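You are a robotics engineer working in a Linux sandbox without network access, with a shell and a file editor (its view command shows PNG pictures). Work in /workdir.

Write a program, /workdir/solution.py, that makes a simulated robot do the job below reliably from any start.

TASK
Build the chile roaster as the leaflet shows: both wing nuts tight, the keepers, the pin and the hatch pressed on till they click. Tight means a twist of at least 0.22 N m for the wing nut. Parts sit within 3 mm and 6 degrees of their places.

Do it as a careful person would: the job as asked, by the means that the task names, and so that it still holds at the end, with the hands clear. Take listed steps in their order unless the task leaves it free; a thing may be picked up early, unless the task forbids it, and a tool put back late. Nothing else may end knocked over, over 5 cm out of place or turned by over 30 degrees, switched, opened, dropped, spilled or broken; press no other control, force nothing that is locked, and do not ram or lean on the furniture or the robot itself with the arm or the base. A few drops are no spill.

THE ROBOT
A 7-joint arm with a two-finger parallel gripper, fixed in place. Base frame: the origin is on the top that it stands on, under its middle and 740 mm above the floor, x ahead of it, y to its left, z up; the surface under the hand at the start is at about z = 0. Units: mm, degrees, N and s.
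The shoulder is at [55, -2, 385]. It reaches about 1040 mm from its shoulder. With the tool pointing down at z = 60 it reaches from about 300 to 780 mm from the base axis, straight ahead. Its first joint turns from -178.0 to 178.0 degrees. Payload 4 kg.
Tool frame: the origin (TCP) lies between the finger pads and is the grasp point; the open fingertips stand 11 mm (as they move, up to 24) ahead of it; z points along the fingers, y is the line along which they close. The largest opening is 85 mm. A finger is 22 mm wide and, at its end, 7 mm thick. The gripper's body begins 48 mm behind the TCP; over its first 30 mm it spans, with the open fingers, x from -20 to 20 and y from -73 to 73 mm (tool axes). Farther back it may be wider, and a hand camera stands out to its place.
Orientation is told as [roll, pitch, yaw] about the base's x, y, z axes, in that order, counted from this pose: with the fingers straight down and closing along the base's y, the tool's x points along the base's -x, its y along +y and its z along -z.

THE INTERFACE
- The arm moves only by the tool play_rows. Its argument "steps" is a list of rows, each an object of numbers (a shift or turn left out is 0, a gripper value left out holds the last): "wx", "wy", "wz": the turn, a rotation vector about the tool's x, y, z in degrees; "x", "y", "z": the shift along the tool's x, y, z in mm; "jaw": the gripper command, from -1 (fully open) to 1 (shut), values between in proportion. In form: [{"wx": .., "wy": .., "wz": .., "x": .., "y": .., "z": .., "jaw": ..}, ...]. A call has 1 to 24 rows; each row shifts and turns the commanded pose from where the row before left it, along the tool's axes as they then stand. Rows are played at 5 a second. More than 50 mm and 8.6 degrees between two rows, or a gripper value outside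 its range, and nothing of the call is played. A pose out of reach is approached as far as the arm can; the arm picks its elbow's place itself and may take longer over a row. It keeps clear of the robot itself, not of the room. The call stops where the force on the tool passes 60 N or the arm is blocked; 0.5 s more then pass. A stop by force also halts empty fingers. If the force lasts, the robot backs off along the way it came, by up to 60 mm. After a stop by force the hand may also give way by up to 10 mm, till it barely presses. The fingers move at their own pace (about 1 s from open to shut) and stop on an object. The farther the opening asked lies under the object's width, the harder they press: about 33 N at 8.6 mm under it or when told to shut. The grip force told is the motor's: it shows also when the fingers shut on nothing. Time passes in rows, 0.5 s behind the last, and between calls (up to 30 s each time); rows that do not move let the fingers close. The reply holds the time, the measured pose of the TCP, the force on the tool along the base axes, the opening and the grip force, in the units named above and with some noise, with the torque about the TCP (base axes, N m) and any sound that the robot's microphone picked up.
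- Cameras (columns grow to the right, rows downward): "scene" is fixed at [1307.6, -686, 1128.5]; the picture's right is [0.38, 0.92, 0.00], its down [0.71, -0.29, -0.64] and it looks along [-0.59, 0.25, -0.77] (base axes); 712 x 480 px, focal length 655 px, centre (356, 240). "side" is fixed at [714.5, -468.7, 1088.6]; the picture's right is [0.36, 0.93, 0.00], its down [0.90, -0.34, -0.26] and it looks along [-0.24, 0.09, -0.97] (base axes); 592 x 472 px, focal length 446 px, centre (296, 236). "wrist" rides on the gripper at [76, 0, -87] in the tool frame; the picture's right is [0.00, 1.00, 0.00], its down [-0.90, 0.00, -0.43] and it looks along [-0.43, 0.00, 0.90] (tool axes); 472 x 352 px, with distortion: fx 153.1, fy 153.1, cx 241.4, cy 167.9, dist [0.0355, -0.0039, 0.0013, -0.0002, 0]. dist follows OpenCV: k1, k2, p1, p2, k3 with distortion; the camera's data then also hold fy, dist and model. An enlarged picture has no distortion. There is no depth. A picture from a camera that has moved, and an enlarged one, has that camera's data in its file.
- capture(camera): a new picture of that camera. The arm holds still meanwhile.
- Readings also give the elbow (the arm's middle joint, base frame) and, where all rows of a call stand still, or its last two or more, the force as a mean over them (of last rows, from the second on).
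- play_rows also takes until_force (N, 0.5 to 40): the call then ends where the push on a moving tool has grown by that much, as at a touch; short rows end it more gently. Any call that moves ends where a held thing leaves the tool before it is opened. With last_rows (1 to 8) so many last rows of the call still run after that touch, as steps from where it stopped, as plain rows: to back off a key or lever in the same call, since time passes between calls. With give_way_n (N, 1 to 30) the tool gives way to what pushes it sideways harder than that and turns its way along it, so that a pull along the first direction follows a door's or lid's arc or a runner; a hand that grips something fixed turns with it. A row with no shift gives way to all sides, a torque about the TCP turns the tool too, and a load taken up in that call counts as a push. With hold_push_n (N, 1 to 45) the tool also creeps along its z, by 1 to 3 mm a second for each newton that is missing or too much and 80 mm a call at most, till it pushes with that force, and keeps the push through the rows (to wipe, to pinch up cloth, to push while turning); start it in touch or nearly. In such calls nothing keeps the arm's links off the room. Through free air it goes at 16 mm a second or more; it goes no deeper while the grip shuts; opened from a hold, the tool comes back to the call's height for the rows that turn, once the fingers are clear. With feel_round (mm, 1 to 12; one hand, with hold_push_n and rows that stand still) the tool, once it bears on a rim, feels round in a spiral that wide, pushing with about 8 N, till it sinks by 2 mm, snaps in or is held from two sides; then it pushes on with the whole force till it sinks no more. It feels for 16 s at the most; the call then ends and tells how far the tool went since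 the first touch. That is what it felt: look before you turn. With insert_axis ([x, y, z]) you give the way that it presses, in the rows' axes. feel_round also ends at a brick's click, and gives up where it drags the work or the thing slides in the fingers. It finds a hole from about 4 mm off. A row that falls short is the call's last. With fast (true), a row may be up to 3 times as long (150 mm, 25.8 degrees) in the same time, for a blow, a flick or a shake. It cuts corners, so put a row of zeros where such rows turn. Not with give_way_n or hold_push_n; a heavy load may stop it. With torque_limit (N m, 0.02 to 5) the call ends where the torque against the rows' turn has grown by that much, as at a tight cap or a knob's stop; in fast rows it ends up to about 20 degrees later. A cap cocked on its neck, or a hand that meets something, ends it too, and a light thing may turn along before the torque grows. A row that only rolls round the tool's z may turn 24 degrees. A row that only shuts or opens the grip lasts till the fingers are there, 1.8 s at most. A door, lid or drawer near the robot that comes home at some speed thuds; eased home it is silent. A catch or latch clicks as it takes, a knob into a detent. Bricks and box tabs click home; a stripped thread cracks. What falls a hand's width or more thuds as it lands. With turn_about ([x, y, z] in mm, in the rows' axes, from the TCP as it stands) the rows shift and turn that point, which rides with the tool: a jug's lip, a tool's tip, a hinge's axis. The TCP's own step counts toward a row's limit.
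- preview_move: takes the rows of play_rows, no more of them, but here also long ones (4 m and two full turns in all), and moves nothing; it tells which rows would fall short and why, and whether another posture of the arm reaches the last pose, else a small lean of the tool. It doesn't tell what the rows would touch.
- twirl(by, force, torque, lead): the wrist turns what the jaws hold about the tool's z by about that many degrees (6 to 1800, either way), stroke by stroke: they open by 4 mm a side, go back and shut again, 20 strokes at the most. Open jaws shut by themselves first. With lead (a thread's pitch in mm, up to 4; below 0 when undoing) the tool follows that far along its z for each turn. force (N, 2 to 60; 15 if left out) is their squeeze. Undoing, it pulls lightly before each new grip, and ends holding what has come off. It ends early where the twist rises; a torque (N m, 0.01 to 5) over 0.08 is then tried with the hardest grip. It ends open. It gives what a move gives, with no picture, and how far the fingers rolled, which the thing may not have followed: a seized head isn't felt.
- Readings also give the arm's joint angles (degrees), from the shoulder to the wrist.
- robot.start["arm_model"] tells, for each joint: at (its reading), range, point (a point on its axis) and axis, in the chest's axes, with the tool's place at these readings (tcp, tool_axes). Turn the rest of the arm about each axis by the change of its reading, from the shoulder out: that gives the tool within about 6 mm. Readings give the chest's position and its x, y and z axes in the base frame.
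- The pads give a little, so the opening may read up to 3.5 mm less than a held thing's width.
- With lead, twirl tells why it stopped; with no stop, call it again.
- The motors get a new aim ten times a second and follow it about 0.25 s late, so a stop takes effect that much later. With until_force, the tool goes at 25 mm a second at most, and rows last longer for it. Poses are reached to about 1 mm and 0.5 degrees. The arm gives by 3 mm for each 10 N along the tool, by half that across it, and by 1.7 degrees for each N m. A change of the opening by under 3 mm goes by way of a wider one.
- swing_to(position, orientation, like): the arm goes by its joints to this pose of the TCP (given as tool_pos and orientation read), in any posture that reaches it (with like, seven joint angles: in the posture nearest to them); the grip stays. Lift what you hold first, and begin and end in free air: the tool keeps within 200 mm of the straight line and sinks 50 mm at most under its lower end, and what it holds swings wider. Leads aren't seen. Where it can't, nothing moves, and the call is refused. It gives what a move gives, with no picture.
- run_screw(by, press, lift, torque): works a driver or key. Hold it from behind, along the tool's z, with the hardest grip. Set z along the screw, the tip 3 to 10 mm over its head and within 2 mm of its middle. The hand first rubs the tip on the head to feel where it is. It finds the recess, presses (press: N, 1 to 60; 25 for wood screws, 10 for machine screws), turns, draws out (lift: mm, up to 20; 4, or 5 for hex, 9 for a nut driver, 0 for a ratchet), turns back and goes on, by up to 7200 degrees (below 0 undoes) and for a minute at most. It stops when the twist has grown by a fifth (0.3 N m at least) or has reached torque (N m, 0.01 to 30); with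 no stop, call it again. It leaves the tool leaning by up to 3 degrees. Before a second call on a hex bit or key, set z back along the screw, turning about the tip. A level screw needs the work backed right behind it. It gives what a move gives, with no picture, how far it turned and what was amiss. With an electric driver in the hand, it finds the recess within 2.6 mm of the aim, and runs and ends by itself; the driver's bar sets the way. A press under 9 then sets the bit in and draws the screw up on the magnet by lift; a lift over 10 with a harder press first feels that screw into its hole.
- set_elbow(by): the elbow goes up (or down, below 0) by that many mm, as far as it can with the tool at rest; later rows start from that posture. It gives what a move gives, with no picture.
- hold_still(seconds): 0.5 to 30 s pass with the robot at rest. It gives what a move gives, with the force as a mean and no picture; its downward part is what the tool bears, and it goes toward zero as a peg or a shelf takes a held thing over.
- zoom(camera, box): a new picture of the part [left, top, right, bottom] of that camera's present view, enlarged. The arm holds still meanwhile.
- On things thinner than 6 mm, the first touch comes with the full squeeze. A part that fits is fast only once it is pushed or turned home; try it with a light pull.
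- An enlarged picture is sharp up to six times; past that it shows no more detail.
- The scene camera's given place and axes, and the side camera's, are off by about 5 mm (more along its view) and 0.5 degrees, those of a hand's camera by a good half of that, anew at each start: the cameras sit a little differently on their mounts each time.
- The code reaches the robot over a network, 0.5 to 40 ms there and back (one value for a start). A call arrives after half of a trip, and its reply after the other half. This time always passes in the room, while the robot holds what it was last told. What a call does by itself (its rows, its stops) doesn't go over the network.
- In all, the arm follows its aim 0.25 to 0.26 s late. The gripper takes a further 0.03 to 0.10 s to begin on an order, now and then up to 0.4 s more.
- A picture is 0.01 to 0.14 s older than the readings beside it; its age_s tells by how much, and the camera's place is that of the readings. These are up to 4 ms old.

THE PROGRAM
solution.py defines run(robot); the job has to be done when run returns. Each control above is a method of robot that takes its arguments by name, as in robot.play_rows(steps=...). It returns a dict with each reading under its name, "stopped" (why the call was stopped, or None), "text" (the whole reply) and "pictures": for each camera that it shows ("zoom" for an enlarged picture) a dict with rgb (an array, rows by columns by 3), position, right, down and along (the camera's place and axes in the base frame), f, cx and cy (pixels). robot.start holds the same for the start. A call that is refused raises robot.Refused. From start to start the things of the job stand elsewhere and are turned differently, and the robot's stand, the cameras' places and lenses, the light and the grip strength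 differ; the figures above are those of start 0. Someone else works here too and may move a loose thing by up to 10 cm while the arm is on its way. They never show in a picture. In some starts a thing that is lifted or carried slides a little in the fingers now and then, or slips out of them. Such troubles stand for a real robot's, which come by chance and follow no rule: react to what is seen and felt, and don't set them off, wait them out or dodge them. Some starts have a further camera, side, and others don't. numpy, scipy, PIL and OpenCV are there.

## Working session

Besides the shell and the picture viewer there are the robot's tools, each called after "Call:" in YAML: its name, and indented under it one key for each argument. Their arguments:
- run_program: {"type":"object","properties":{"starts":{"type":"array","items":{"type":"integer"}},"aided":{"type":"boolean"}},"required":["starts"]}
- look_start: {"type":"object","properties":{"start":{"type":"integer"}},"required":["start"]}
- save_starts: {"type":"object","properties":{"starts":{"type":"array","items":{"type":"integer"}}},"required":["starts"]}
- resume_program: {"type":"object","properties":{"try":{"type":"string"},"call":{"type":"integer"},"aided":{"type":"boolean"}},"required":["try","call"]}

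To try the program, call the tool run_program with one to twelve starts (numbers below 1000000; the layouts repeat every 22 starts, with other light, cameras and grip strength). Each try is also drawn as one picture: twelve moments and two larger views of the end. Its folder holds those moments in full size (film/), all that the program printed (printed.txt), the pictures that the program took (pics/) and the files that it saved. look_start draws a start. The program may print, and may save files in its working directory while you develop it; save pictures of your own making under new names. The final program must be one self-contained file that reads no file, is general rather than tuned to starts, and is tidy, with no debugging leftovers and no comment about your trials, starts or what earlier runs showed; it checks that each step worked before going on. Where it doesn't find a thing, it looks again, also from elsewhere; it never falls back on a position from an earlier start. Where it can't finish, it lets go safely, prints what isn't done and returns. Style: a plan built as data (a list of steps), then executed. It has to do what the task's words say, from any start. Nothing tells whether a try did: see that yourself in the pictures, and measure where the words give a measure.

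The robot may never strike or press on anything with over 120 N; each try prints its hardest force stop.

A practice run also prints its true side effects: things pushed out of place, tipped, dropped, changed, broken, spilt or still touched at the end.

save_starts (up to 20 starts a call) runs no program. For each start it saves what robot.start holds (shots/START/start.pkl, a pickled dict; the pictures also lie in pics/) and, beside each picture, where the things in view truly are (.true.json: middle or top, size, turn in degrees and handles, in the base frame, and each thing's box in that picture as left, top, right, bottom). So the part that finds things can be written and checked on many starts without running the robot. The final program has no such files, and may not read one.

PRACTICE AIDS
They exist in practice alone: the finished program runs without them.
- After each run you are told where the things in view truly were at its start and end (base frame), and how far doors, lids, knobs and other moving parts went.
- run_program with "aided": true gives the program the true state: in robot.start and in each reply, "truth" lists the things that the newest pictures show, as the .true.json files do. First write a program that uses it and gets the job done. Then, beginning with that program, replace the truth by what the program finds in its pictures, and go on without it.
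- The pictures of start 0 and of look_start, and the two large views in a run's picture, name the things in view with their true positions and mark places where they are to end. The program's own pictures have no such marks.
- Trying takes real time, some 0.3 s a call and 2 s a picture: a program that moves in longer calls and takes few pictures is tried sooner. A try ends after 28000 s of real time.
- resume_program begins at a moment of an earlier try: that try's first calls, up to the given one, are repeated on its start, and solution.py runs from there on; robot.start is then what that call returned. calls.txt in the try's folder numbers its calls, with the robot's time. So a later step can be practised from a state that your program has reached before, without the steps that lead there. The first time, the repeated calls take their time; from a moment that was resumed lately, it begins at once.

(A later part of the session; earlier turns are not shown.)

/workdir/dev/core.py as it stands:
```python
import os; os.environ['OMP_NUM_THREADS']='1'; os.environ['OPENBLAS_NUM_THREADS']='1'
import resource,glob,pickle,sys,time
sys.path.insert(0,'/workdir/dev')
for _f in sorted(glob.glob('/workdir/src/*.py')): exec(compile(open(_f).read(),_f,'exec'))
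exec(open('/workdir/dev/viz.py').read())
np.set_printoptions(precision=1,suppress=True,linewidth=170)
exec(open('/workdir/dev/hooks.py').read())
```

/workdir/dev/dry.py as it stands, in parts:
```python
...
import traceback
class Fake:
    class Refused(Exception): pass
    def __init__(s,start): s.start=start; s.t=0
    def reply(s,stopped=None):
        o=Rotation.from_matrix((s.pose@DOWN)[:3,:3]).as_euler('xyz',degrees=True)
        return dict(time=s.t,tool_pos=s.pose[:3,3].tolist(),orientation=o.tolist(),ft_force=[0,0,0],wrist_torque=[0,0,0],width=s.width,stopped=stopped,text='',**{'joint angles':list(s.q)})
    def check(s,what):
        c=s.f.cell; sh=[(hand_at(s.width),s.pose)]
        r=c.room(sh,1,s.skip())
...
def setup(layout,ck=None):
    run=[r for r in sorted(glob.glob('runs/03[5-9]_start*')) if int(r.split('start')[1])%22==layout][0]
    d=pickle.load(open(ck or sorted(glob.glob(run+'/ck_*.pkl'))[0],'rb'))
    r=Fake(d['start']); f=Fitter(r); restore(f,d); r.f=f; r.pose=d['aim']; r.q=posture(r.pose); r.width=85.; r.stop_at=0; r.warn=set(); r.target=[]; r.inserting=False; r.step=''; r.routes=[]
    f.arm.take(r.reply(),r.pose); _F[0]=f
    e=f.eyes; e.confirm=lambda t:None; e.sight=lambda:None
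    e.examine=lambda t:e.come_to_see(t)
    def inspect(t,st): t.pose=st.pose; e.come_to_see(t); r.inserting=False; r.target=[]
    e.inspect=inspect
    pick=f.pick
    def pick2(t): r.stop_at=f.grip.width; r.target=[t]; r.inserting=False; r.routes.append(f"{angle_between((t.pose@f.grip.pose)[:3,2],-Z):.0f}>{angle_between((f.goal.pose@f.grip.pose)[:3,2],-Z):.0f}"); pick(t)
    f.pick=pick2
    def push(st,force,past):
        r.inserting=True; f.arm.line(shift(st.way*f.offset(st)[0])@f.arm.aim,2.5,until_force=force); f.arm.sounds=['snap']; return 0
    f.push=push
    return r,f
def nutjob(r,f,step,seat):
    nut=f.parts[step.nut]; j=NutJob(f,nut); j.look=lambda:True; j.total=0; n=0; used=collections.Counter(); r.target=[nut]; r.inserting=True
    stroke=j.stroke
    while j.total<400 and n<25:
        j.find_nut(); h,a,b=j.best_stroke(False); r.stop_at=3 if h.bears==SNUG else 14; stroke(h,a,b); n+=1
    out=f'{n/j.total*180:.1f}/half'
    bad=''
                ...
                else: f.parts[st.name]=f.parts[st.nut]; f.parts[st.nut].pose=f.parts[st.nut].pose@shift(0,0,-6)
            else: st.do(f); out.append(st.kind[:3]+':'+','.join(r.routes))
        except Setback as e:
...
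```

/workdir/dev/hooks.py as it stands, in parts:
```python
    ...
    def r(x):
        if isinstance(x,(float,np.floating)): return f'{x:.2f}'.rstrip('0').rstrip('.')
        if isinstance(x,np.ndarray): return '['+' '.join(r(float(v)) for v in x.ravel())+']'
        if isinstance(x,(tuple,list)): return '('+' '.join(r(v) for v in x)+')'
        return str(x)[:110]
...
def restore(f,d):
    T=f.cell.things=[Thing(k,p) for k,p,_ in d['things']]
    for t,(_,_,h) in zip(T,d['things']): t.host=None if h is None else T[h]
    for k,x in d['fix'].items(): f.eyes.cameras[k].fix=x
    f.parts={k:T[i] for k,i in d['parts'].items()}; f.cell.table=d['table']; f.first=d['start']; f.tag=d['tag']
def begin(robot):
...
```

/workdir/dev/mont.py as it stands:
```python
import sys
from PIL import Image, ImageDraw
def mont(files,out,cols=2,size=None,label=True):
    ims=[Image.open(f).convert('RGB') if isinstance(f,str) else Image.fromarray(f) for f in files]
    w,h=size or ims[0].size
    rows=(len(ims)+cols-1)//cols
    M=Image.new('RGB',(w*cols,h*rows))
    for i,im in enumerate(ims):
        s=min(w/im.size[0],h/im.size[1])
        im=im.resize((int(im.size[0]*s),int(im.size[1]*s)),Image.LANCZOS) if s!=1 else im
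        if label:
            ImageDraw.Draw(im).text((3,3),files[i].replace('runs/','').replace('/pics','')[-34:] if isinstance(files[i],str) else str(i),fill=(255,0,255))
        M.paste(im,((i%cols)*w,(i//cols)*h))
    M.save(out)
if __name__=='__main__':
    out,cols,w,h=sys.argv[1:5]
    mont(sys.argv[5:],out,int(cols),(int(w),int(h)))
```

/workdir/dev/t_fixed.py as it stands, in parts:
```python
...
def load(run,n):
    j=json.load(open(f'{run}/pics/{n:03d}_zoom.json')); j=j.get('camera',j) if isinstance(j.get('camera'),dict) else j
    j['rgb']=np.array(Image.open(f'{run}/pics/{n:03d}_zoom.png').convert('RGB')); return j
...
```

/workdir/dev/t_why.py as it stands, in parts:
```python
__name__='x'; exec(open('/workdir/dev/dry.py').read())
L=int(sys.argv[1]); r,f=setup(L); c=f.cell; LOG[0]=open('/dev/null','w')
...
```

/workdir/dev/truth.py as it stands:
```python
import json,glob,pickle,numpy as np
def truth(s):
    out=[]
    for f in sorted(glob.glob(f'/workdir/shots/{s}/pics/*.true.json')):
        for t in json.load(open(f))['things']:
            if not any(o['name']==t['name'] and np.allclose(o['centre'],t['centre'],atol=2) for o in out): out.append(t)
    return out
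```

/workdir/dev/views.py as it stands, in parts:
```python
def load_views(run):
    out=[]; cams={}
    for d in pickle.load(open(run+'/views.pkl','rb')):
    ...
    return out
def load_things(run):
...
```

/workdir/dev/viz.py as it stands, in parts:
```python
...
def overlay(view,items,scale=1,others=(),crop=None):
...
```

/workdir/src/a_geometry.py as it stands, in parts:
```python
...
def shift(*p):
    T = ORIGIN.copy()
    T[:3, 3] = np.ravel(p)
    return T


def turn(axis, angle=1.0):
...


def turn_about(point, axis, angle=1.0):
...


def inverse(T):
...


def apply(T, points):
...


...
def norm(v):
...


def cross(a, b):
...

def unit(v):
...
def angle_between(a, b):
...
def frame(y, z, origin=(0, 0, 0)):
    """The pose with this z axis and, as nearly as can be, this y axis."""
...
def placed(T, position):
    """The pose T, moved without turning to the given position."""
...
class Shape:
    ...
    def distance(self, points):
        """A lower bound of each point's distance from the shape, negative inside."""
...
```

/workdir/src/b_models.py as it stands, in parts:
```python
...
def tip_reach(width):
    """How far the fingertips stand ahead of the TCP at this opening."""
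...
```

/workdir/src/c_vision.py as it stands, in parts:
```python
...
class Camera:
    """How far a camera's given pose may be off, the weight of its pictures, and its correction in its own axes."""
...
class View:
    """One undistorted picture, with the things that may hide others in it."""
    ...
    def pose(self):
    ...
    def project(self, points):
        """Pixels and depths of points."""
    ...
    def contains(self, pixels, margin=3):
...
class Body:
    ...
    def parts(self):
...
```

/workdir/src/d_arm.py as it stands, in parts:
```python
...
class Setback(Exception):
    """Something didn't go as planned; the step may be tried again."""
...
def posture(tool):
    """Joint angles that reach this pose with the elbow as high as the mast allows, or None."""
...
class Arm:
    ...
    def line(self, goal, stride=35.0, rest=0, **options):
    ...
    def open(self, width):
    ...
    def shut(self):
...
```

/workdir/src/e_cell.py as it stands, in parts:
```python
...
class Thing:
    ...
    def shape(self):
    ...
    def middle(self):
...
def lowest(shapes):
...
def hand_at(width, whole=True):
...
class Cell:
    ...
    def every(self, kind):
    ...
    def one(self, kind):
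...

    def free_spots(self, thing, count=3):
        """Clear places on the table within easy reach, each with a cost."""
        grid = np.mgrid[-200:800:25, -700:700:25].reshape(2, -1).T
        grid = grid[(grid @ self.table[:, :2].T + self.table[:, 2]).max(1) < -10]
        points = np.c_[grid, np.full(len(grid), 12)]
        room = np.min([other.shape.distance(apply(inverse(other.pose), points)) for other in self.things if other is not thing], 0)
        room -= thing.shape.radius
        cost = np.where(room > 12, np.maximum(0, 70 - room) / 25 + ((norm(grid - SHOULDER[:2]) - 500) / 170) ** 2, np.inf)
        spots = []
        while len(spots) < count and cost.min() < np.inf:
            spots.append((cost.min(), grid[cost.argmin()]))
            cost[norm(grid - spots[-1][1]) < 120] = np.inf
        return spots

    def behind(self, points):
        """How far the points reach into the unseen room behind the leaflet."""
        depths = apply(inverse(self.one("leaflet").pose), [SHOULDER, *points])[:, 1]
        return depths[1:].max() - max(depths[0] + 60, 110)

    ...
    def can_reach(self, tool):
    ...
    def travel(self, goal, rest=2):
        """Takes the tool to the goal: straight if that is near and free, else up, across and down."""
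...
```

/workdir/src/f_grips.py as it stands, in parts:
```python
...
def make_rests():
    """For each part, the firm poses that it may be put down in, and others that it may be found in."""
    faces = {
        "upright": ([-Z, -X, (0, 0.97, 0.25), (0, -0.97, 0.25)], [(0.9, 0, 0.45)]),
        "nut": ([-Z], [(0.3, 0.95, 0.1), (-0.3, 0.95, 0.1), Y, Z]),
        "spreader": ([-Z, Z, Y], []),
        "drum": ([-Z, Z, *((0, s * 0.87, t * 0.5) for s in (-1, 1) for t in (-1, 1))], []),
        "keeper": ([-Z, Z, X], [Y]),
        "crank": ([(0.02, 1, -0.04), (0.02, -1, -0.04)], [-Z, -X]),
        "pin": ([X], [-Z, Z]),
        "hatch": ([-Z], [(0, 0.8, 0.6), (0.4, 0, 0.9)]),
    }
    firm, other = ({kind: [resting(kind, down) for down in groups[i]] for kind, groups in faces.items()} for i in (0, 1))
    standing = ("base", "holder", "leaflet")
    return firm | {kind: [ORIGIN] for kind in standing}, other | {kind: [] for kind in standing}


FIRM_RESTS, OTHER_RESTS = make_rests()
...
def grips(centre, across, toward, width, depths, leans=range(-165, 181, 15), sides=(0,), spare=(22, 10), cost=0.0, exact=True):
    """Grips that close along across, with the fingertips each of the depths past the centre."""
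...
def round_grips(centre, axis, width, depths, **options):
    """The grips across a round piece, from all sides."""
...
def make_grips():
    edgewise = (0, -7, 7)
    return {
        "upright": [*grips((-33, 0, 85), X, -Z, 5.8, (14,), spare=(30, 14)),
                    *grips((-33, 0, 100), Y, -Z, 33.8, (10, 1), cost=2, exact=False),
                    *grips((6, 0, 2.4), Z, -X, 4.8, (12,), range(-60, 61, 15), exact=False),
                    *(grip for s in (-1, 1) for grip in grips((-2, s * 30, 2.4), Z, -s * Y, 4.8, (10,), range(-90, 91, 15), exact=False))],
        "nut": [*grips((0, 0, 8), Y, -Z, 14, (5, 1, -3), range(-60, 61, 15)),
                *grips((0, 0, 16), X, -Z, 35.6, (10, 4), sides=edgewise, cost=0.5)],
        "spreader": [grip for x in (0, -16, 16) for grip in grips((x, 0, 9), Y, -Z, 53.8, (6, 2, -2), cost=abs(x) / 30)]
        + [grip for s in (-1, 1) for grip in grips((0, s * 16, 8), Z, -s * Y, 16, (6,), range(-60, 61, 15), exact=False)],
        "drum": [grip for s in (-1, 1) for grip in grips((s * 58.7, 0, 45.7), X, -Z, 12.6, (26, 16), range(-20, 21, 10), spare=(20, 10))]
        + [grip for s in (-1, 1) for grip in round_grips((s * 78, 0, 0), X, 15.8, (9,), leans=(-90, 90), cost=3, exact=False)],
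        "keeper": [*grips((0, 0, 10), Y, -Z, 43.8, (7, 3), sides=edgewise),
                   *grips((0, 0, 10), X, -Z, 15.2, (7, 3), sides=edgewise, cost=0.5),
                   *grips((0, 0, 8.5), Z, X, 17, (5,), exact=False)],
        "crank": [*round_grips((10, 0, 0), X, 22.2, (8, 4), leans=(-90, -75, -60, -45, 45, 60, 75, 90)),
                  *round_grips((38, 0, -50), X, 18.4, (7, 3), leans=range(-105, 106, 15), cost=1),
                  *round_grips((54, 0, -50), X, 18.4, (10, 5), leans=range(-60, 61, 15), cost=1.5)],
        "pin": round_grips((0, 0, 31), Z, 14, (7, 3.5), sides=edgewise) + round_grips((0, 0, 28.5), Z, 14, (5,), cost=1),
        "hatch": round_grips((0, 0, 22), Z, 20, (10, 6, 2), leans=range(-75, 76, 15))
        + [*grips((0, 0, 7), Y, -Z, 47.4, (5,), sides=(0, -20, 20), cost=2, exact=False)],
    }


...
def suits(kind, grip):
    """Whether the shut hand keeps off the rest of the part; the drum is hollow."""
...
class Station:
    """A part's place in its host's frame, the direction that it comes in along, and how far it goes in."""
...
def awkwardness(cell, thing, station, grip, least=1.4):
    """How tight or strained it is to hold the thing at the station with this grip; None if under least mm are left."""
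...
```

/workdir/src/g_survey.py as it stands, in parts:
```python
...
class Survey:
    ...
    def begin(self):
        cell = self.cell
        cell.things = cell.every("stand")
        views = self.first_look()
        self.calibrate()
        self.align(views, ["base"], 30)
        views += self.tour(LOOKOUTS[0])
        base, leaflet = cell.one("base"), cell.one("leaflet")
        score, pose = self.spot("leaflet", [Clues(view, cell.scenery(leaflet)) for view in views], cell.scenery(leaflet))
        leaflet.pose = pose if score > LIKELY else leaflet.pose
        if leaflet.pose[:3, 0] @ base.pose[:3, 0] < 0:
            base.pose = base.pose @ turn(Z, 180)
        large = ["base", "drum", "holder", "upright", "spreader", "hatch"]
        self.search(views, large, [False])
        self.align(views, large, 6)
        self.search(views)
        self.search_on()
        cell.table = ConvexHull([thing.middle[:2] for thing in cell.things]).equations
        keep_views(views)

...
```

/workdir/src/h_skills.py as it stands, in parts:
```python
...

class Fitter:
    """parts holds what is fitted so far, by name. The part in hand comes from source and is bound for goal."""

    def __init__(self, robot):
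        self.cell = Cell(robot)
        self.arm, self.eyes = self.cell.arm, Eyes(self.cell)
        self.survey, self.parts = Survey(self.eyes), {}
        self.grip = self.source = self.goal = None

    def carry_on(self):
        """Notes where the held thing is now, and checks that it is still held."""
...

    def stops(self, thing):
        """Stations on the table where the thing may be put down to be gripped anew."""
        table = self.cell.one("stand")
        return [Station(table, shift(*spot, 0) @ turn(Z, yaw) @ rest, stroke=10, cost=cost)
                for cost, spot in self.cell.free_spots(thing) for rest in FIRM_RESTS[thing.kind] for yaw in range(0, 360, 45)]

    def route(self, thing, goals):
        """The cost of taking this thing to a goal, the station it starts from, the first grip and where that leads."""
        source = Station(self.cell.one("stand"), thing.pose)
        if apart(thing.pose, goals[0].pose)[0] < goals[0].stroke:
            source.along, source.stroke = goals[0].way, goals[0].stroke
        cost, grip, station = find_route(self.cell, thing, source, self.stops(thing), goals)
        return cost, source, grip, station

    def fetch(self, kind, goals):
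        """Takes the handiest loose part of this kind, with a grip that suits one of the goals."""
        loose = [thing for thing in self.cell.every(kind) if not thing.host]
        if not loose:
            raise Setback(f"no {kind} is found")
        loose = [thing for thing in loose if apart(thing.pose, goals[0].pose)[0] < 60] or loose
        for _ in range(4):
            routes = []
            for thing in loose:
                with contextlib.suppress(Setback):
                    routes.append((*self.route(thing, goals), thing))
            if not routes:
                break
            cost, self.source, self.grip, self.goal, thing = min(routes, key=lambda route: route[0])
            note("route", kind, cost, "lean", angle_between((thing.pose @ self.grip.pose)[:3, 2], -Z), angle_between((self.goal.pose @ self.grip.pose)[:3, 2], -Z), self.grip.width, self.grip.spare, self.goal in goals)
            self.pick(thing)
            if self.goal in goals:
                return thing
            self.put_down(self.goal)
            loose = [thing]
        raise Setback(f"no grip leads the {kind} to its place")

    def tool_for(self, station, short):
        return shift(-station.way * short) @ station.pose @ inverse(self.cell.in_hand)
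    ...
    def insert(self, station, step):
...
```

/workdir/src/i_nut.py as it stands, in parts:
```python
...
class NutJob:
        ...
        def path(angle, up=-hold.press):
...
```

View /tmp/m.jpg

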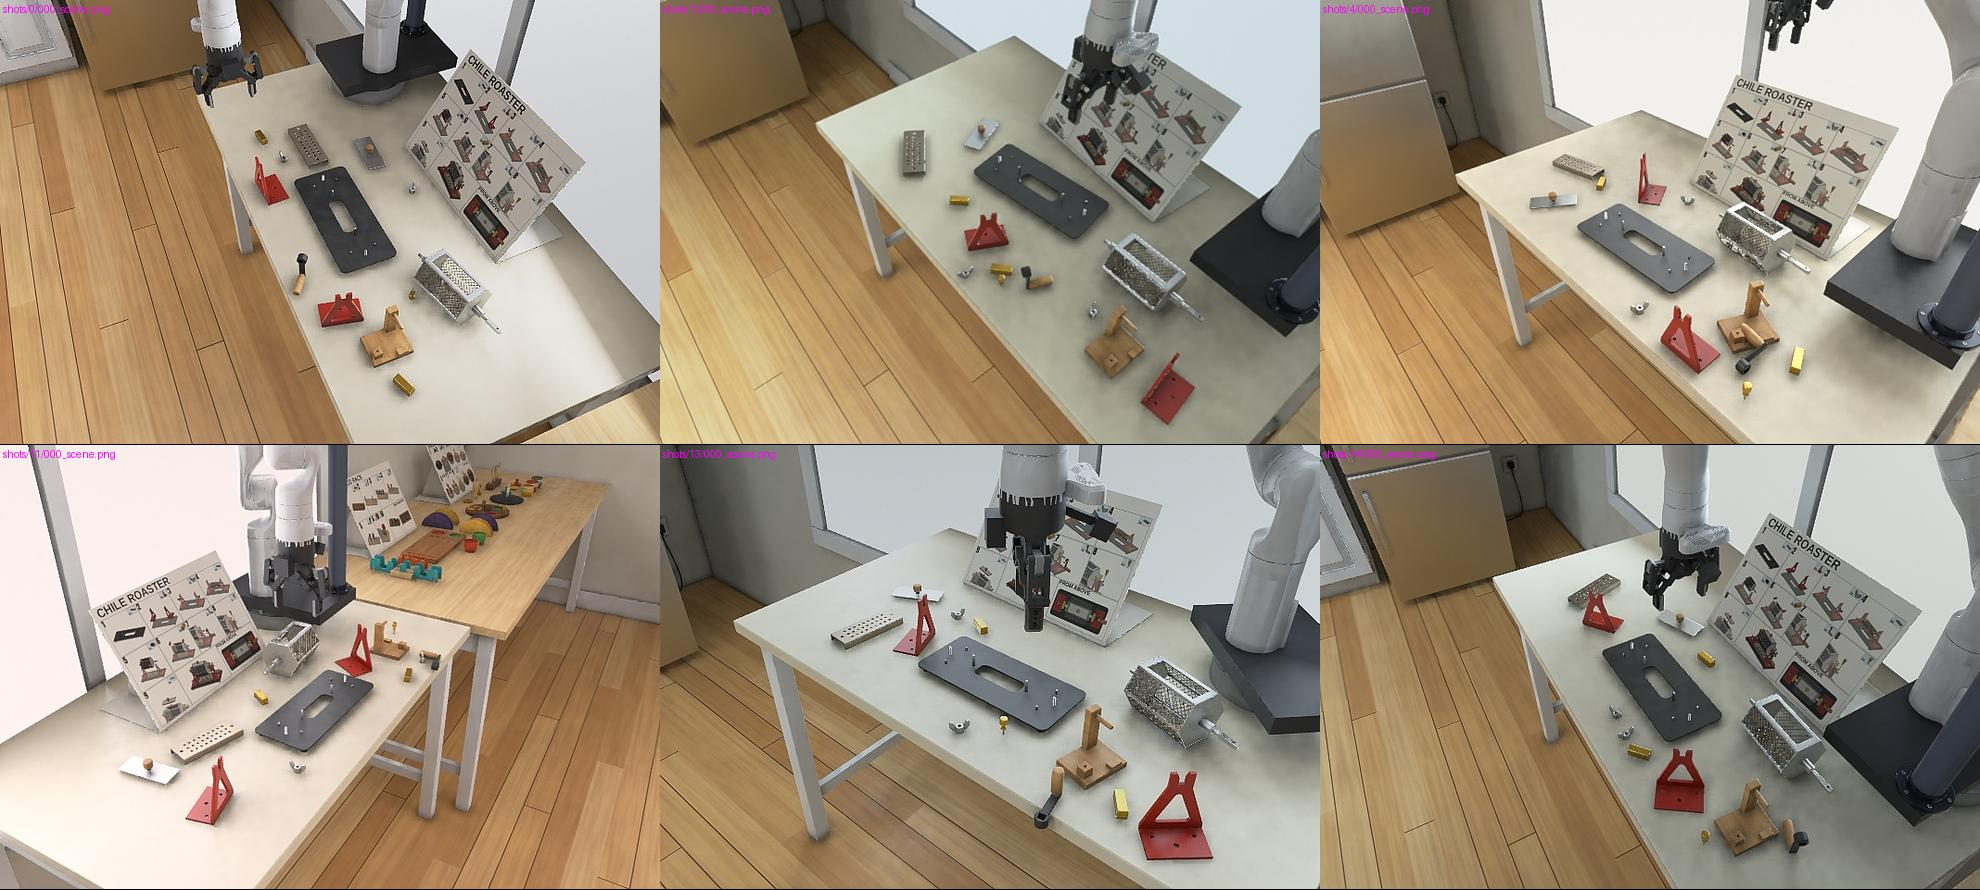

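```bash
cd /workdir && python - <<'E'
import sys; sys.path.insert(0,'dev'); from ed import *
cut('src/e_cell.py','    def free_spots','    def behind','''    def free_spots(self, thing, count=4):
        """Clear places within easy reach, each with a cost; the table is known to lie between the things on it."""
        grid = np.mgrid[-200:800:20, -700:700:20].reshape(2, -1).T
        inside = -(grid @ self.table[:, :2].T + self.table[:, 2]).max(1)
        grid, inside = grid[inside > 15], inside[inside > 15]
        points = np.c_[grid, np.full(len(grid), 12)]
        room = np.min([other.shape.distance(apply(inverse(other.pose), points)) for other in self.things if other is not thing], 0)
        cost = np.maximum(0, 70 + thing.shape.radius - room) / 25 + np.maximum(0, 60 - inside) / 25
        cost += ((norm(grid - SHOULDER[:2]) - 500) / 170) ** 2
        cost[room < (thing.shape.high - thing.shape.low).min() / 2 + 10] = np.inf
        spots = []
        while len(spots) < count and cost.min() < np.inf:
            spots.append((cost.min(), grid[cost.argmin()]))
            cost[norm(grid - spots[-1][1]) < 100] = np.inf
        return spots

''')
sub('src/g_survey.py',"        cell.table = ConvexHull([thing.middle[:2] for thing in cell.things]).equations\n","        cell.note_table()\n")
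sub('src/e_cell.py','    def free_spots','''    def note_table(self):
        """Notes what is known to be table top: all between the things that stand on it."""
        points = [thing.middle for thing in self.things]
        points += [corner for kind in ("base", "leaflet") for corner in self.one(kind).corners if corner[2] < 15]
        self.table = ConvexHull(np.array(points)[:, :2]).equations

    def free_spots''')
sub('src/e_cell.py','"""Clear places within easy reach, each with a cost; the table is known to lie between the things on it."""','"""Clear places on the table within easy reach, each with a cost."""')
cut('src/h_skills.py','    def stops','    def route','''    def stops(self, thing):
        """Stations on the table where the thing may be put down to be gripped anew."""
        cell = self.cell
        stations = [Station(cell.one("stand"), shift(*spot, 0) @ turn(Z, yaw) @ rest, stroke=10, cost=cost)
                    for cost, spot in cell.free_spots(thing) for rest in FIRM_RESTS[thing.kind] for yaw in range(0, 360, 45)]
        return [station for station in stations if cell.room([(thing.shape, station.pose)], 8, [thing]) >= 8]

''')
sub('src/f_grips.py','"crank": ([(0.02, 1, -0.04), (0.02, -1, -0.04)], [-Z, -X]),','"crank": ([(0.02, 1, -0.04), (0.02, -1, -0.04), (-0.98, 0, -0.2)], [-Z, -X]),')
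sub('src/f_grips.py','''                  *round_grips((38, 0, -50), X, 18.4, (7, 3), leans=range(-105, 106, 15), cost=1),
''','''                  *round_grips((38, 0, -50), X, 18.4, (7, 3, -0.5), leans=range(-105, 106, 15), cost=1),
                  *grips((12.4, 0, -28), X, -Z, 4.9, (6, 2), (-90, -75, -60, 60, 75, 90), spare=(14, 8), cost=1),
''')
sub('src/f_grips.py','''        "pin": round_grips((0, 0, 31), Z, 14, (7, 3.5), sides=edgewise) + round_grips((0, 0, 28.5), Z, 14, (5,), cost=1),
''','''        "pin": [*round_grips((0, 0, 31), Z, 14, (7, 3.5), sides=edgewise), *round_grips((0, 0, 28.5), Z, 14, (5,), cost=1),
                *round_grips((0, 0, 7), Z, 3.4, (-2.5, -4.5), leans=(-135, -120, 120, 135), exact=False)],
''')
sub('dev/hooks.py',"f.cell.table=d['table']; f.first","f.cell.table=d['table']; f.first")
sub('dev/dry.py',"restore(f,d); r.f=f;","restore(f,d); f.cell.note_table(); r.f=f;")
E
(python dev/dry.py 0 1 2 4 7 > /tmp/d1.txt 2>&1 &  python dev/dry.py 11 13 14 16 17 > /tmp/d2.txt 2>&1; wait); cat /tmp/d1.txt /tmp/d2.txt
```

```text
0 err1.5drum upr:0>0 upr:15>15,0>0 nut:0>0 nut:0>0 spr:0>0 dru:0>0 kee:0>0 [right keeper: no grip leads the keeper to its place] cra:0>0 [linch pin: no grip leads the pin to its place] hat:0>0 sim 284
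1 err1.4holder upr:0>0 upr:0>0 nut:0>0 nut:0>0 [flame spreader: no grip leads the spreader to its place] dru:0>0 kee:0>0 kee:15>15 cra:15>15 pin:0>0 hat:0>0 sim 291
2 err1.2crank upr:0>0 upr:0>0 nut:0>0 nut:0>0 spr:0>0 dru:0>0 kee:0>0 kee:0>0 cra:15>15 [linch pin: no grip leads the pin to its place] hat:0>0 sim 299
4 err2.1keeper upr:0>0 upr:0>0 nut:0>0 nut:0>0 spr:30>30,0>0 dru:0>0 kee:0>0 kee:15>15 [crank: there is no free way for the arm](23s) pin:0>0 hat:15>15 sim 379
7 err1.4keeper upr:0>0 upr:0>0 nut:0>0 nut:0>0 spr:0>0 dru:20>20 kee:0>0 kee:30>30 cra:2>2,30>61,33>45(9s) pin:0>0 hat:0>0 sim 405 crank:unreach
11 err1.4keeper upr:0>0 upr:15>15 nut:0>0 nut:15>15 spr:0>0 dru:0>0 kee:0>0 kee:1>0 cra:13>13,30>61,33>45(11s) pin:0>0 hat:0>0 sim 389
13 err1.4nut upr:0>0 upr:0>0 nut:0>0 nut:0>0 spr:15>15 dru:20>20 kee:0>0 kee:0>0 cra:29>64 pin:0>0 hat:15>15 sim 324
14 err1.7crank upr:0>0 upr:15>15 nut:0>0 nut:0>0 [flame spreader: no grip leads the spreader to its place] dru:0>0 kee:0>0 kee:0>0 cra:15>15 pin:0>0 hat:0>0 sim 291
16 err3.6crank upr:0>0 upr:0>0 nut:0>0 nut:30>30 spr:0>0 dru:0>0 kee:0>0 kee:0>0 [crank: no grip leads the crank to its place] pin:0>0 hat:30>30 sim 291
17 err1.3crank upr:0>0 upr:0>0 nut:0>0 nut:0>0 spr:30>30,0>0 dru:0>0 kee:0>0 kee:0>0 cra:2>2,30>61,33>45(9s) pin:0>0 hat:15>15 sim 417
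```

```bash
cd /workdir && cat > dev/t_why.py <<'E'
__name__='x'; exec(open('/workdir/dev/dry.py').read())
L=int(sys.argv[1]); r,f=setup(L); c=f.cell; LOG[0]=open('/dev/null','w')
for st in PLAN[1:]:
    if st.name==sys.argv[2]: break
    if isinstance(st,Tighten): f.parts[st.name]=1
    elif isinstance(st,Fit):
        t=[t for t in c.every(st.kind) if not t.host]
        t=t[-1] if len(t)==1 else min(t,key=lambda t:norm(t.middle-SHOULDER))
        t.host=f.parts[st.host]; t.pose=t.host.pose@st.place; f.parts[st.name]=t
def why(t,src,lim):
    n=collections.Counter()
    for g in GRIPS[t.kind]:
        tool=src.pose@g.pose; lean=angle_between(tool[:3,2],-Z)
        if lean>lim: continue
        w='suit' if not suits(t.kind,g) else 'table' if lowest([(hand_at(g.width+1),tool),(hand_at(g.width+g.spare),tool)])<1.4 else 'reach' if posture(tool) is None else 'other' if awkwardness(c,t,src,g) is None else 'OK'
        n[(g.width,int(round(lean/15)*15),w)]+=1
    print(' '.join(f'{k[0]}/{k[1]}/{k[2]}:{v}' for k,v in sorted(n.items())))
for t in [t for t in c.every(st.kind) if not t.host]:
    print(t.middle,t.pose[:3,:3].round(2).tolist(),c.free_spots(t),len(f.stops(t)))
    why(t,Station(c.one('stand'),t.pose),66)
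if '-g' in sys.argv:
    print('goal'); why(t,Station(f.parts[st.host],st.place,st.along,st.stroke),92)
E
python dev/t_why.py 0 "right keeper"; python dev/t_why.py 0 "linch pin";  python dev/t_why.py 1 "flame spreader"; python dev/t_why.py 14 "flame spreader"; python dev/t_why.py 16 crank -g;  python dev/t_why.py 7 crank -g
```

```text
[ 898.  -348.7    8.5] [[0.34, 0.94, 0.0], [-0.94, 0.34, -0.0], [-0.0, 0.0, 1.0]] [(np.float64(0.22664974102804228), array([ 560, -120])), (np.float64(0.5136139957317237), array([ 660, -140])), (np.float64(0.5740520859342602), array([ 460, -120])), (np.float64(0.7859867151744077), array([ 200, -320]))] 96
15.2/0/reach:24 15.2/15/reach:32 15.2/15/table:16 15.2/30/reach:24 15.2/30/table:24 15.2/45/reach:16 15.2/45/table:32 15.2/60/reach:8 15.2/60/table:40 43.8/0/reach:24 43.8/15/reach:32 43.8/15/table:16 43.8/30/reach:24 43.8/30/table:24 43.8/45/reach:16 43.8/45/table:32 43.8/60/reach:8 43.8/60/table:40
[ 721.8 -237.    18.6] [[1.0, 0.06, 0.0], [0.06, -1.0, 0.0], [0.0, -0.0, -1.0]] [(np.float64(0.08406896128747494), array([ 560, -120])), (np.float64(0.43147130619369284), array([ 460, -120])), (np.float64(0.43313696778082417), array([ 660, -120])), (np.float64(0.7859867151744077), array([ 200, -320]))] 32
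3.4/45/OK:24 3.4/45/other:12 3.4/45/reach:60 3.4/60/OK:4 3.4/60/other:22 3.4/60/reach:46 3.4/60/table:24 14/0/OK:88 14/0/reach:8 14/0/table:72 14/15/OK:26 14/15/reach:22 14/15/table:288 14/30/table:336 14/45/table:336 14/60/table:336
[771.3 442.2   8. ] [[0.83, 0.55, 0.0], [-0.55, 0.83, 0.0], [-0.0, -0.0, 1.0]] [(np.float64(2.8790227150755214), array([420, 420])), (np.float64(3.3019564100074037), array([200, 420])), (np.float64(3.879959758560565), array([320, 380])), (np.float64(4.290514863552106), array([620, 180]))] 40
53.8/0/reach:36 53.8/15/reach:48 53.8/15/table:24 53.8/30/reach:48 53.8/30/table:24 53.8/45/reach:24 53.8/45/table:48 53.8/60/suit:32 53.8/60/table:40
[826.7 361.2   8. ] [[0.34, 0.94, 0.0], [-0.94, 0.34, 0.0], [0.0, -0.0, 1.0]] [(np.float64(2.636231639254283), array([200, 440])), (np.float64(3.6013047254409645), array([360, 240])), (np.float64(4.539769030457609), array([500, 200])), (np.float64(4.6885785393439425), array([720, 340]))] 52
53.8/0/reach:36 53.8/15/reach:48 53.8/15/table:24 53.8/30/reach:48 53.8/30/table:24 53.8/45/reach:24 53.8/45/table:48 53.8/60/suit:32 53.8/60/table:40
[165.9 492.3  22.1] [[0.44, -0.16, 0.88], [-0.9, -0.09, 0.43], [0.02, -0.98, -0.18]] [(np.float64(0.5340524373315324), array([220, 340])), (np.float64(1.032762873492056), array([560, 220])), (np.float64(1.3707238888696507), array([460, 220])), (np.float64(1.5679768090359691), array([660, 220]))] 96
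4.9/15/other:8 4.9/30/other:8 4.9/45/other:8 18.4/15/other:48 18.4/30/other:64 18.4/45/other:116 18.4/45/reach:10 18.4/45/table:6 18.4/60/other:40 18.4/60/reach:22 18.4/60/table:38 22.2/15/suit:24 22.2/30/suit:24 22.2/45/suit:56 22.2/60/suit:24
goal
4.9/60/other:4 4.9/60/reach:12 4.9/75/other:8 4.9/75/reach:8 4.9/90/other:4 4.9/90/reach:4 4.9/90/table:8 18.4/0/OK:12 18.4/15/OK:12 18.4/15/suit:12 18.4/30/OK:20 18.4/30/other:48 18.4/30/suit:24 18.4/45/OK:54 18.4/45/other:36 18.4/45/reach:10 18.4/60/OK:38 18.4/60/other:72 18.4/60/reach:62 18.4/75/OK:16 18.4/75/other:84 18.4/75/reach:30 18.4/75/table:30 18.4/90/other:40 18.4/90/reach:10 18.4/90/table:322 22.2/0/OK:8 22.2/15/OK:8 22.2/30/OK:24 22.2/30/suit:16 22.2/45/OK:12 22.2/45/other:4 22.2/45/suit:24 22.2/60/suit:48 22.2/75/suit:16 22.2/90/suit:64
[422.3 206.9  10.1] [[0.36, 0.04, 0.93], [-0.93, 0.01, 0.36], [-0.0, -1.0, 0.04]] [(np.float64(1.3252219641161436), array([ 720, -220])), (np.float64(1.609744413112431), array([ 560, -280])), (np.float64(2.2275258916207403), array([420, 180])), (np.float64(2.587999402499728), array([ 400, -140]))] 96
4.9/0/OK:4 4.9/0/other:2 4.9/0/reach:2 4.9/15/OK:4 4.9/15/reach:4 4.9/30/OK:2 4.9/30/reach:2 4.9/30/table:4 18.4/0/other:12 18.4/15/OK:8 18.4/15/other:8 18.4/15/table:8 18.4/30/other:2 18.4/30/reach:2 18.4/30/table:88 18.4/45/table:80 18.4/60/suit:12 18.4/60/table:160 22.2/0/suit:8 22.2/15/suit:8 22.2/30/suit:40 22.2/45/suit:32 22.2/60/suit:36 22.2/60/table:12
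goal
4.9/60/other:16 4.9/75/other:8 4.9/75/reach:8 4.9/90/other:4 4.9/90/reach:4 4.9/90/table:8 18.4/0/OK:12 18.4/15/OK:6 18.4/15/other:6 18.4/15/suit:12 18.4/30/OK:10 18.4/30/other:24 18.4/30/reach:34 18.4/30/suit:24 18.4/45/OK:10 18.4/45/other:50 18.4/45/reach:40 18.4/60/OK:16 18.4/60/other:124 18.4/60/reach:32 18.4/75/other:110 18.4/75/reach:40 18.4/75/table:30 18.4/90/other:20 18.4/90/reach:10 18.4/90/table:322 22.2/0/OK:8 22.2/15/OK:8 22.2/30/OK:12 22.2/30/other:4 22.2/30/reach:8 22.2/30/suit:16 22.2/45/OK:8 22.2/45/reach:8 22.2/45/suit:24 22.2/60/suit:48 22.2/75/suit:16 22.2/90/suit:64
```

```bash
cd /workdir && python - <<'E'
import sys; sys.path.insert(0,'dev'); from ed import *
cut('src/e_cell.py','    def free_spots','    def behind','''    def spot_costs(self, thing, spots):
        """How cramped, how near the table's edge and how hard to reach each of these places is for the thing."""
        inside = -(spots @ self.table[:, :2].T + self.table[:, 2]).max(1)
        points = np.c_[spots, np.full(len(spots), 12)]
        room = np.min([other.shape.distance(apply(inverse(other.pose), points)) for other in self.things if other is not thing], 0)
        cost = np.maximum(0, 70 + thing.shape.radius - room) / 25 + np.maximum(0, 60 - inside) / 25
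        cost += ((norm(spots - SHOULDER[:2]) - 500) / 170) ** 2
        return np.where((inside > 12) & (room > (thing.shape.high - thing.shape.low).min() / 2 + 10), cost, np.inf)

    def free_spots(self, thing, count=4):
        """The best places to put the thing down, well apart, each with its cost."""
        grid = np.mgrid[-200:800:20, -700:700:20].reshape(2, -1).T
        cost, spots = self.spot_costs(thing, grid), []
        while len(spots) < count and cost.min() < np.inf:
            spots.append((cost.min(), grid[cost.argmin()]))
            cost[norm(grid - spots[-1][1]) < 100] = np.inf
        return spots

''')
sub('src/f_grips.py','''                  *grips((12.4, 0, -28), X, -Z, 4.9, (6, 2), (-90, -75, -60, 60, 75, 90), spare=(14, 8), cost=1),
''','''                  *grips((7.5, 0, 0), X, -Z, 15, (8, 4), range(-105, 106, 15), cost=1, exact=False),
''')
cut('src/h_skills.py','    def stops','    def route','''    def stops(self, thing):
        """Stations on the table where the thing may be put down to be gripped anew."""
        cell = self.cell
        rests = [rest @ turn(Z, spin) for rest in FIRM_RESTS[thing.kind] for spin in range(0, 360, 30 if thing.kind == "pin" else 360)]
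        stations = [Station(cell.one("stand"), shift(*spot, 0) @ turn(Z, yaw) @ rest, stroke=10, cost=cost)
                    for cost, spot in cell.free_spots(thing) for rest in rests for yaw in range(0, 360, 45)]
        return [station for station in stations if cell.room([(thing.shape, station.pose)], 8, [thing]) >= 8]

    def shoves(self, thing):
        """Ways to draw a thing over the table with the shut fingertips: the tool at the start and the move, the best first."""
        cell, hand, options = self.cell, hand_at(0), []
        aside = cross(unit((thing.middle - SHOULDER) * (1, 1, 0)), Z)
        for heading, lean, spin in itertools.product(range(0, 360, 20), range(0, 60, 10), (0, 90, -90)):
            way = apply(turn(Z, heading), X)
            cost = cell.spot_costs(thing, (thing.middle + SHOVE * way)[None, :2])[0] + (lean / 40) ** 2 + abs(spin) / 200
            options.append((cost, way, turn(aside, lean) @ frame(aside, -Z) @ turn(Z, spin)))
        for cost, way, tool in sorted((option for option in options if option[0] < np.inf), key=lambda option: option[0]):
            tool = placed(tool, thing.middle - apply(tool, (0, 0, tip_reach(0))))
            tool = shift(0, 0, 3 - lowest([(hand, tool)])) @ tool
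            while gap(hand, tool, thing.shape, thing.pose, 7) < 7:
                tool = shift(-3 * way) @ tool
            path = [shift(share * SHOVE * way + up * Z) for share in (0, 0.4, 0.7, 1.1) for up in (0, 40)]
            if all(cell.can_reach(move @ tool) and cell.room([(hand, move @ tool)], 4, [thing]) >= 4 for move in path):
                if cell.room([(thing.shape, move @ thing.pose) for move in path[2:]], 3, [thing]) >= 3:
                    yield tool, (SHOVE + 7) * way

    def shove(self, things):
        """Shifts one of these things, which no grip can take as they lie, to a better place."""
        cell, arm = self.cell, self.arm
        for thing, tool, move in ((thing, *shove) for thing in things for shove in self.shoves(thing)):
            arm.shut()
            cell.travel(shift(0, 0, 40) @ tool)
            if arm.line(tool, 5, until_force=4):
                arm.line(shift(move) @ tool, 5, until_force=6)
            arm.move(shift(40 * Z - 4 * unit(move)) @ arm.pose, 10)
            return cell.things.remove(thing)

''')
sub('src/h_skills.py','''        raise Setback(f"no grip leads the {kind} to its place")

    def tool_for''','''        self.shove(loose)
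        raise Setback(f"no grip leads the {kind} to its place")

    def tool_for''')
sub('src/h_skills.py','''

class Fitter:''','''SHOVE = 70.0

''' + '''
class Fitter:''')
sub('dev/dry.py',"    f.push=push\n","""    f.push=push
    shove=f.shove
    def shove2(ts):
        r.stop_at=0; r.target=list(ts); n=len(f.cell.things); s=[(t,next(f.shoves(t),None)) for t in ts]; shove(ts)
        if len(f.cell.things)<n:
            t,(tool,mv)=[x for x in s if x[1] is not None][0]; t.pose=shift(unit(mv)*SHOVE)@t.pose; f.cell.things.append(t); r.routes.append(f'shove{angle_between(tool[:3,2],-Z):.0f}/{angle_between(mv,(SHOULDER-t.middle)*(1,1,0)):.0f}'); raise Again()
    f.shove=shove2
""")
sub('dev/dry.py',"class Fake:","class Again(Exception): pass\nclass Fake:")
sub('dev/dry.py',"            else: st.do(f); out.append(st.kind[:3]+':'+','.join(r.routes))","""            else:
                for _ in range(4):
                    with contextlib.suppress(Again): st.do(f); break
                else: raise Setback('shoves')
                out.append(st.kind[:3]+':'+','.join(r.routes))""")
E
head -14 src/h_skills.py; (python dev/dry.py 0 1 2 4  > /tmp/d1.txt 2>&1 &  python dev/dry.py 14 16 7 > /tmp/d2.txt 2>&1; wait); cat /tmp/d1.txt /tmp/d2.txt
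```

```text
# ----------------------------------------------------------------------------
# Fetching a part and fitting it, and setting things right after a setback.
# ----------------------------------------------------------------------------

GIVE = 0.7           # the arm gives by up to so many mm for each N
HOME = 3.5           # a part that stops this near to its place is taken to be in
SHOVE = 70.0


class Fitter:
    """parts holds what is fitted so far, by name. The part in hand comes from source and is bound for goal."""

0 err1.5drum upr:0>0 upr:15>15,0>0 nut:0>0 nut:0>0 spr:0>0 dru:0>0 kee:0>0 [right keeper: no grip leads the keeper to its place] cra:0>0 pin:60>30,45>45(9s) hat:0>0 sim 352
1 err1.4holder upr:0>0 upr:0>0 nut:0>0 nut:0>0 spr:shove40/13,30>30,0>0 dru:0>0 kee:0>0 kee:15>15 cra:15>15 pin:0>0 hat:0>0 sim 361
2 err1.2crank upr:0>0 upr:0>0 nut:0>0 nut:0>0 spr:0>0 dru:0>0 kee:0>0 kee:0>0 cra:15>15 pin:45>45,30>60 hat:0>0 sim 368
4 err2.1keeper upr:0>0 upr:0>0 nut:0>0 nut:0>0 spr:30>30,0>0 dru:0>0 kee:0>0 kee:15>15 [crank: there is no free way for the arm](19s) pin:0>0 hat:15>15 sim 381
14 err1.7crank upr:0>0 upr:15>15 nut:0>0 nut:0>0 spr:shove40/27,shove30/8,0>0 dru:0>0 kee:0>0 kee:0>0 cra:15>15 pin:0>0 hat:0>0 sim 349
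16 err3.6crank upr:0>0 upr:0>0 nut:0>0 nut:30>30 spr:0>0 dru:0>0 kee:0>0 kee:0>0 [crank: there is no free way for the arm] pin:0>0 hat:30>30 sim 305 crank:move/pick:touch
7 err1.4keeper upr:0>0 upr:0>0 nut:0>0 nut:0>0 spr:0>0 dru:20>20 kee:0>0 kee:30>30 cra:2>2,30>61,33>45(9s) pin:0>0 hat:0>0 sim 406 crank:unreach
```

```bash
cd /workdir && cat dev/viz.py | head -40; cat > dev/t_x.py <<'E'
__name__='x'; exec(open('/workdir/dev/dry.py').read())
from views import load_views
ims=[]
for L,run in ((4,'035_start70'),(16,'036_start82')):
    r,f=setup(L); c=f.cell; t=c.one('crank'); h=c.one('holder')
    print((inverse(h.pose)@t.pose).round(2), gap(t.shape,t.pose,h.shape,h.pose,10))
    for d in pickle.load(open(f'runs/{run}/views.pkl','rb')):
        rgb=cv2.imdecode(d['rgb'],1); v=View(dict(rgb=rgb,position=d['given'][:3,3],right=d['given'][:3,0],down=d['given'][:3,1],along=d['given'][:3,2],f=d['f'],cx=d['centre'][0]+.5,cy=d['centre'][1]+.5),Camera((),1,d['fix']))
        p,dp=v.project(t.middle); s=int(90*v.f/dp)
        if v.contains(p,10):
            x,y=p.astype(int); o=overlay(v,[(t.shape,t.pose)]); im=np.pad(o,((s,s),(s,s),(0,0)))[y:y+2*s,x:x+2*s]
            ims.append(cv2.resize(im,(440,440),interpolation=cv2.INTER_CUBIC))
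mont(ims,'/tmp/m.jpg',4,(440,440),False)
r,f=setup(0); c=f.cell; t=max(c.every('keeper'),key=lambda t:norm(t.middle))
print(c.spot_costs(t,np.array([(t.middle+SHOVE*apply(turn(Z,h),X))[:2] for h in range(0,360,20)])))
print([(x.kind,x.middle) for x in c.things if norm(x.middle-t.middle)<250])
E
python dev/t_x.py
```

```text
import sys; sys.path.insert(0,'/workdir/dev')
from mont import mont
def overlay(view,items,scale=1,others=(),crop=None):
    im=cv2.resize(view.rgb,None,fx=scale,fy=scale,interpolation=cv2.INTER_CUBIC)
    allp=[]
    for k,(shape,pose) in enumerate(items):
        P,D,rim=view.outline(shape,pose,[o for j,o in enumerate(items) if j!=k]+list(others),most=3000)
        if not len(P): continue
        px=(view.project(apply(pose,P))[0]+.5)*scale-.5; allp.append(px)
        for u,r in zip(px,rim): cv2.circle(im,tuple(np.round(u*16).astype(int)),12,(0,255,0) if r else (0,255,255),-1,cv2.LINE_AA,4)
    return im
[[ -0.9  -0.1   0.3  76.2]
 [ -0.3   0.1  -0.9 -42.1]
 [  0.1  -1.   -0.1  12.1]
 [  0.    0.    0.    1. ]] -0.21571922
[[  0.1   0.2  -1.  -58.1]
 [  1.   -0.    0.1 -14.4]
 [  0.   -1.   -0.2  17.1]
 [  0.    0.    0.    1. ]] 2.967167
[inf inf inf inf inf inf inf inf inf inf inf inf inf inf inf inf inf inf]
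[('drum', array([ 771.3, -158.3,   45.7])), ('holder', array([ 805.7, -339.6,   46. ])), ('upright', array([ 696.9, -395.4,   56. ])), ('keeper', array([ 898. , -348.7,    8.5])), ('pin', array([ 721.8, -237. ,   18.6]))]
```

View /tmp/m.jpg

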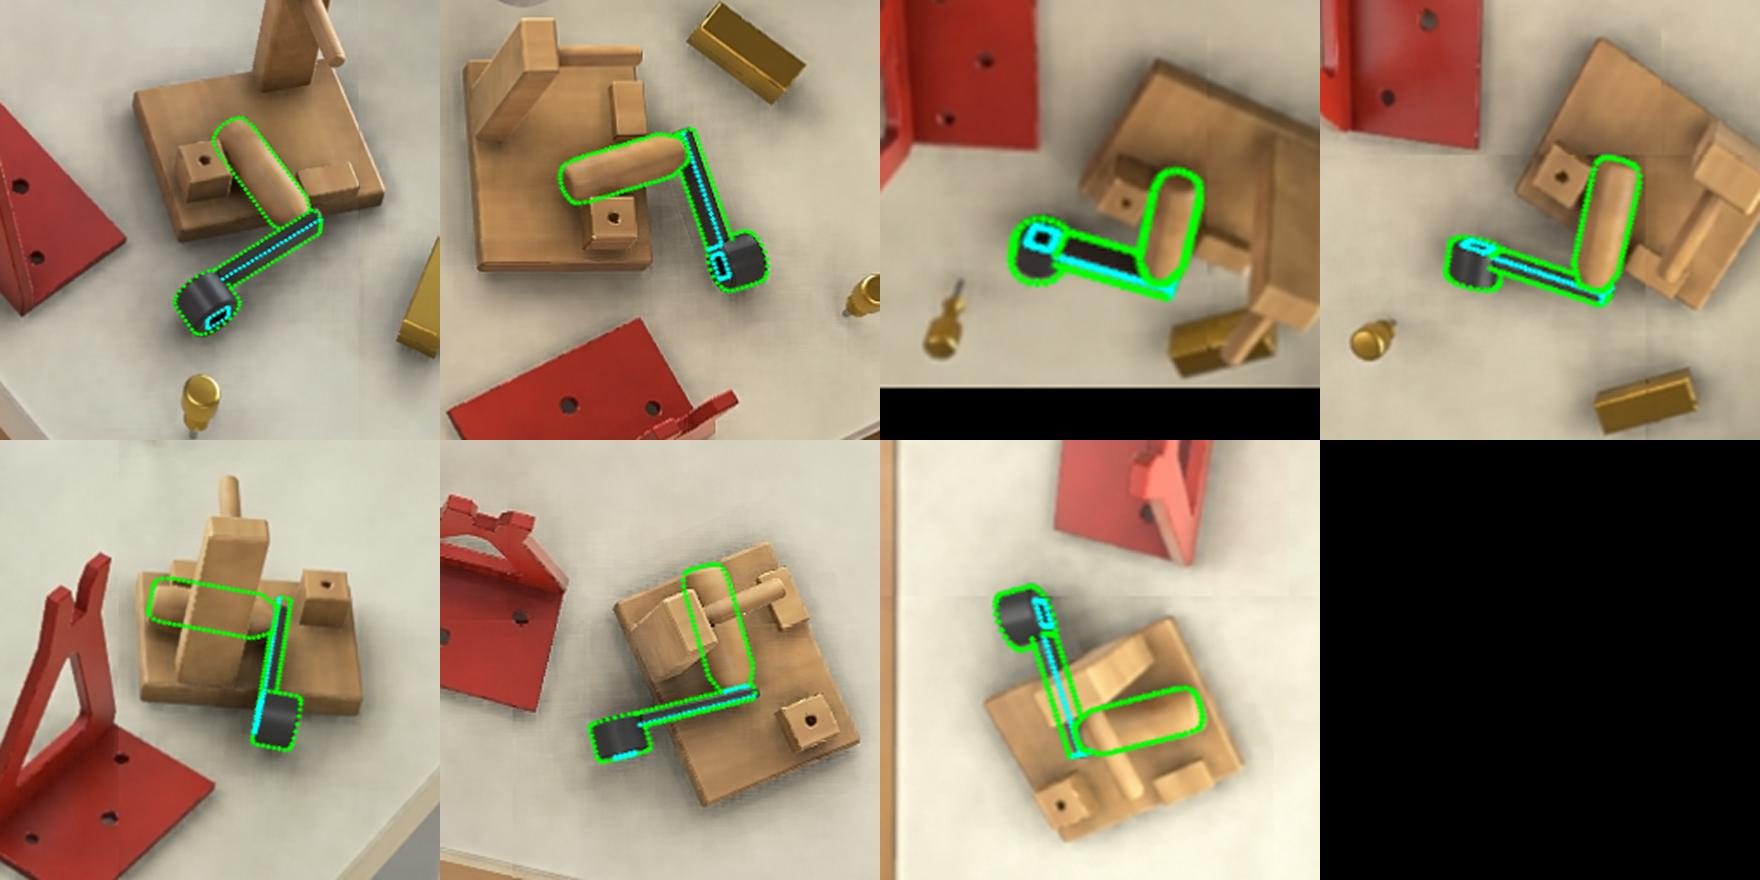

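```bash
cd /workdir && cat > dev/t_x.py <<'E'
__name__='x'; exec(open('/workdir/dev/dry.py').read())
r,f=setup(0); c=f.cell; t=max(c.every('keeper'),key=lambda t:norm(t.middle)); h=c.one('holder')
print(apply(h.pose,[(-28,20,92),(13,20,80),(15,-30,28)]), t.middle)
def why(t,src,lim):
    n=collections.Counter()
    for g in GRIPS[t.kind]:
        tool=src.pose@g.pose; lean=angle_between(tool[:3,2],-Z)
        if lean>lim: continue
        w='suit' if not suits(t.kind,g) else 'table' if lowest([(hand_at(g.width+1),tool),(hand_at(g.width+g.spare),tool)])<1.4 else 'reach' if posture(tool) is None else 'other' if awkwardness(c,t,src,g) is None else 'OK'
        if w in('OK','other'): n[(g.width,int(round(lean/15)*15),w)]+=1
    return ' '.join(f'{k[0]}/{k[1]}/{k[2]}:{v}' for k,v in sorted(n.items()))
for d in range(-90,91,10):
    print(d,why(t,Station(c.one('stand'),turn_about(t.middle,Z,d)@t.pose,stroke=10),66))
E
python dev/t_x.py
```

```text
[[ 777.8 -319.6   92. ]
 [ 818.8 -319.7   80. ]
 [ 820.6 -369.7   28. ]] [ 898.  -348.7    8.5]
-90 
-80 
-70 15.2/60/other:4
-60 15.2/45/other:8 15.2/60/other:4
-50 15.2/45/other:8 15.2/60/other:4
-40 15.2/45/other:4 15.2/60/other:4
-30 15.2/45/other:8 15.2/60/other:4
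-20 15.2/45/other:8 15.2/60/other:4
-10 15.2/60/other:4
0 
10 
20 43.8/60/other:4
30 43.8/45/other:8 43.8/60/other:4
40 43.8/45/other:8 43.8/60/other:4
50 43.8/45/other:4 43.8/60/other:4
60 43.8/45/other:8 43.8/60/other:4
70 43.8/45/other:8 43.8/60/other:4
80 43.8/60/other:4
90 
```

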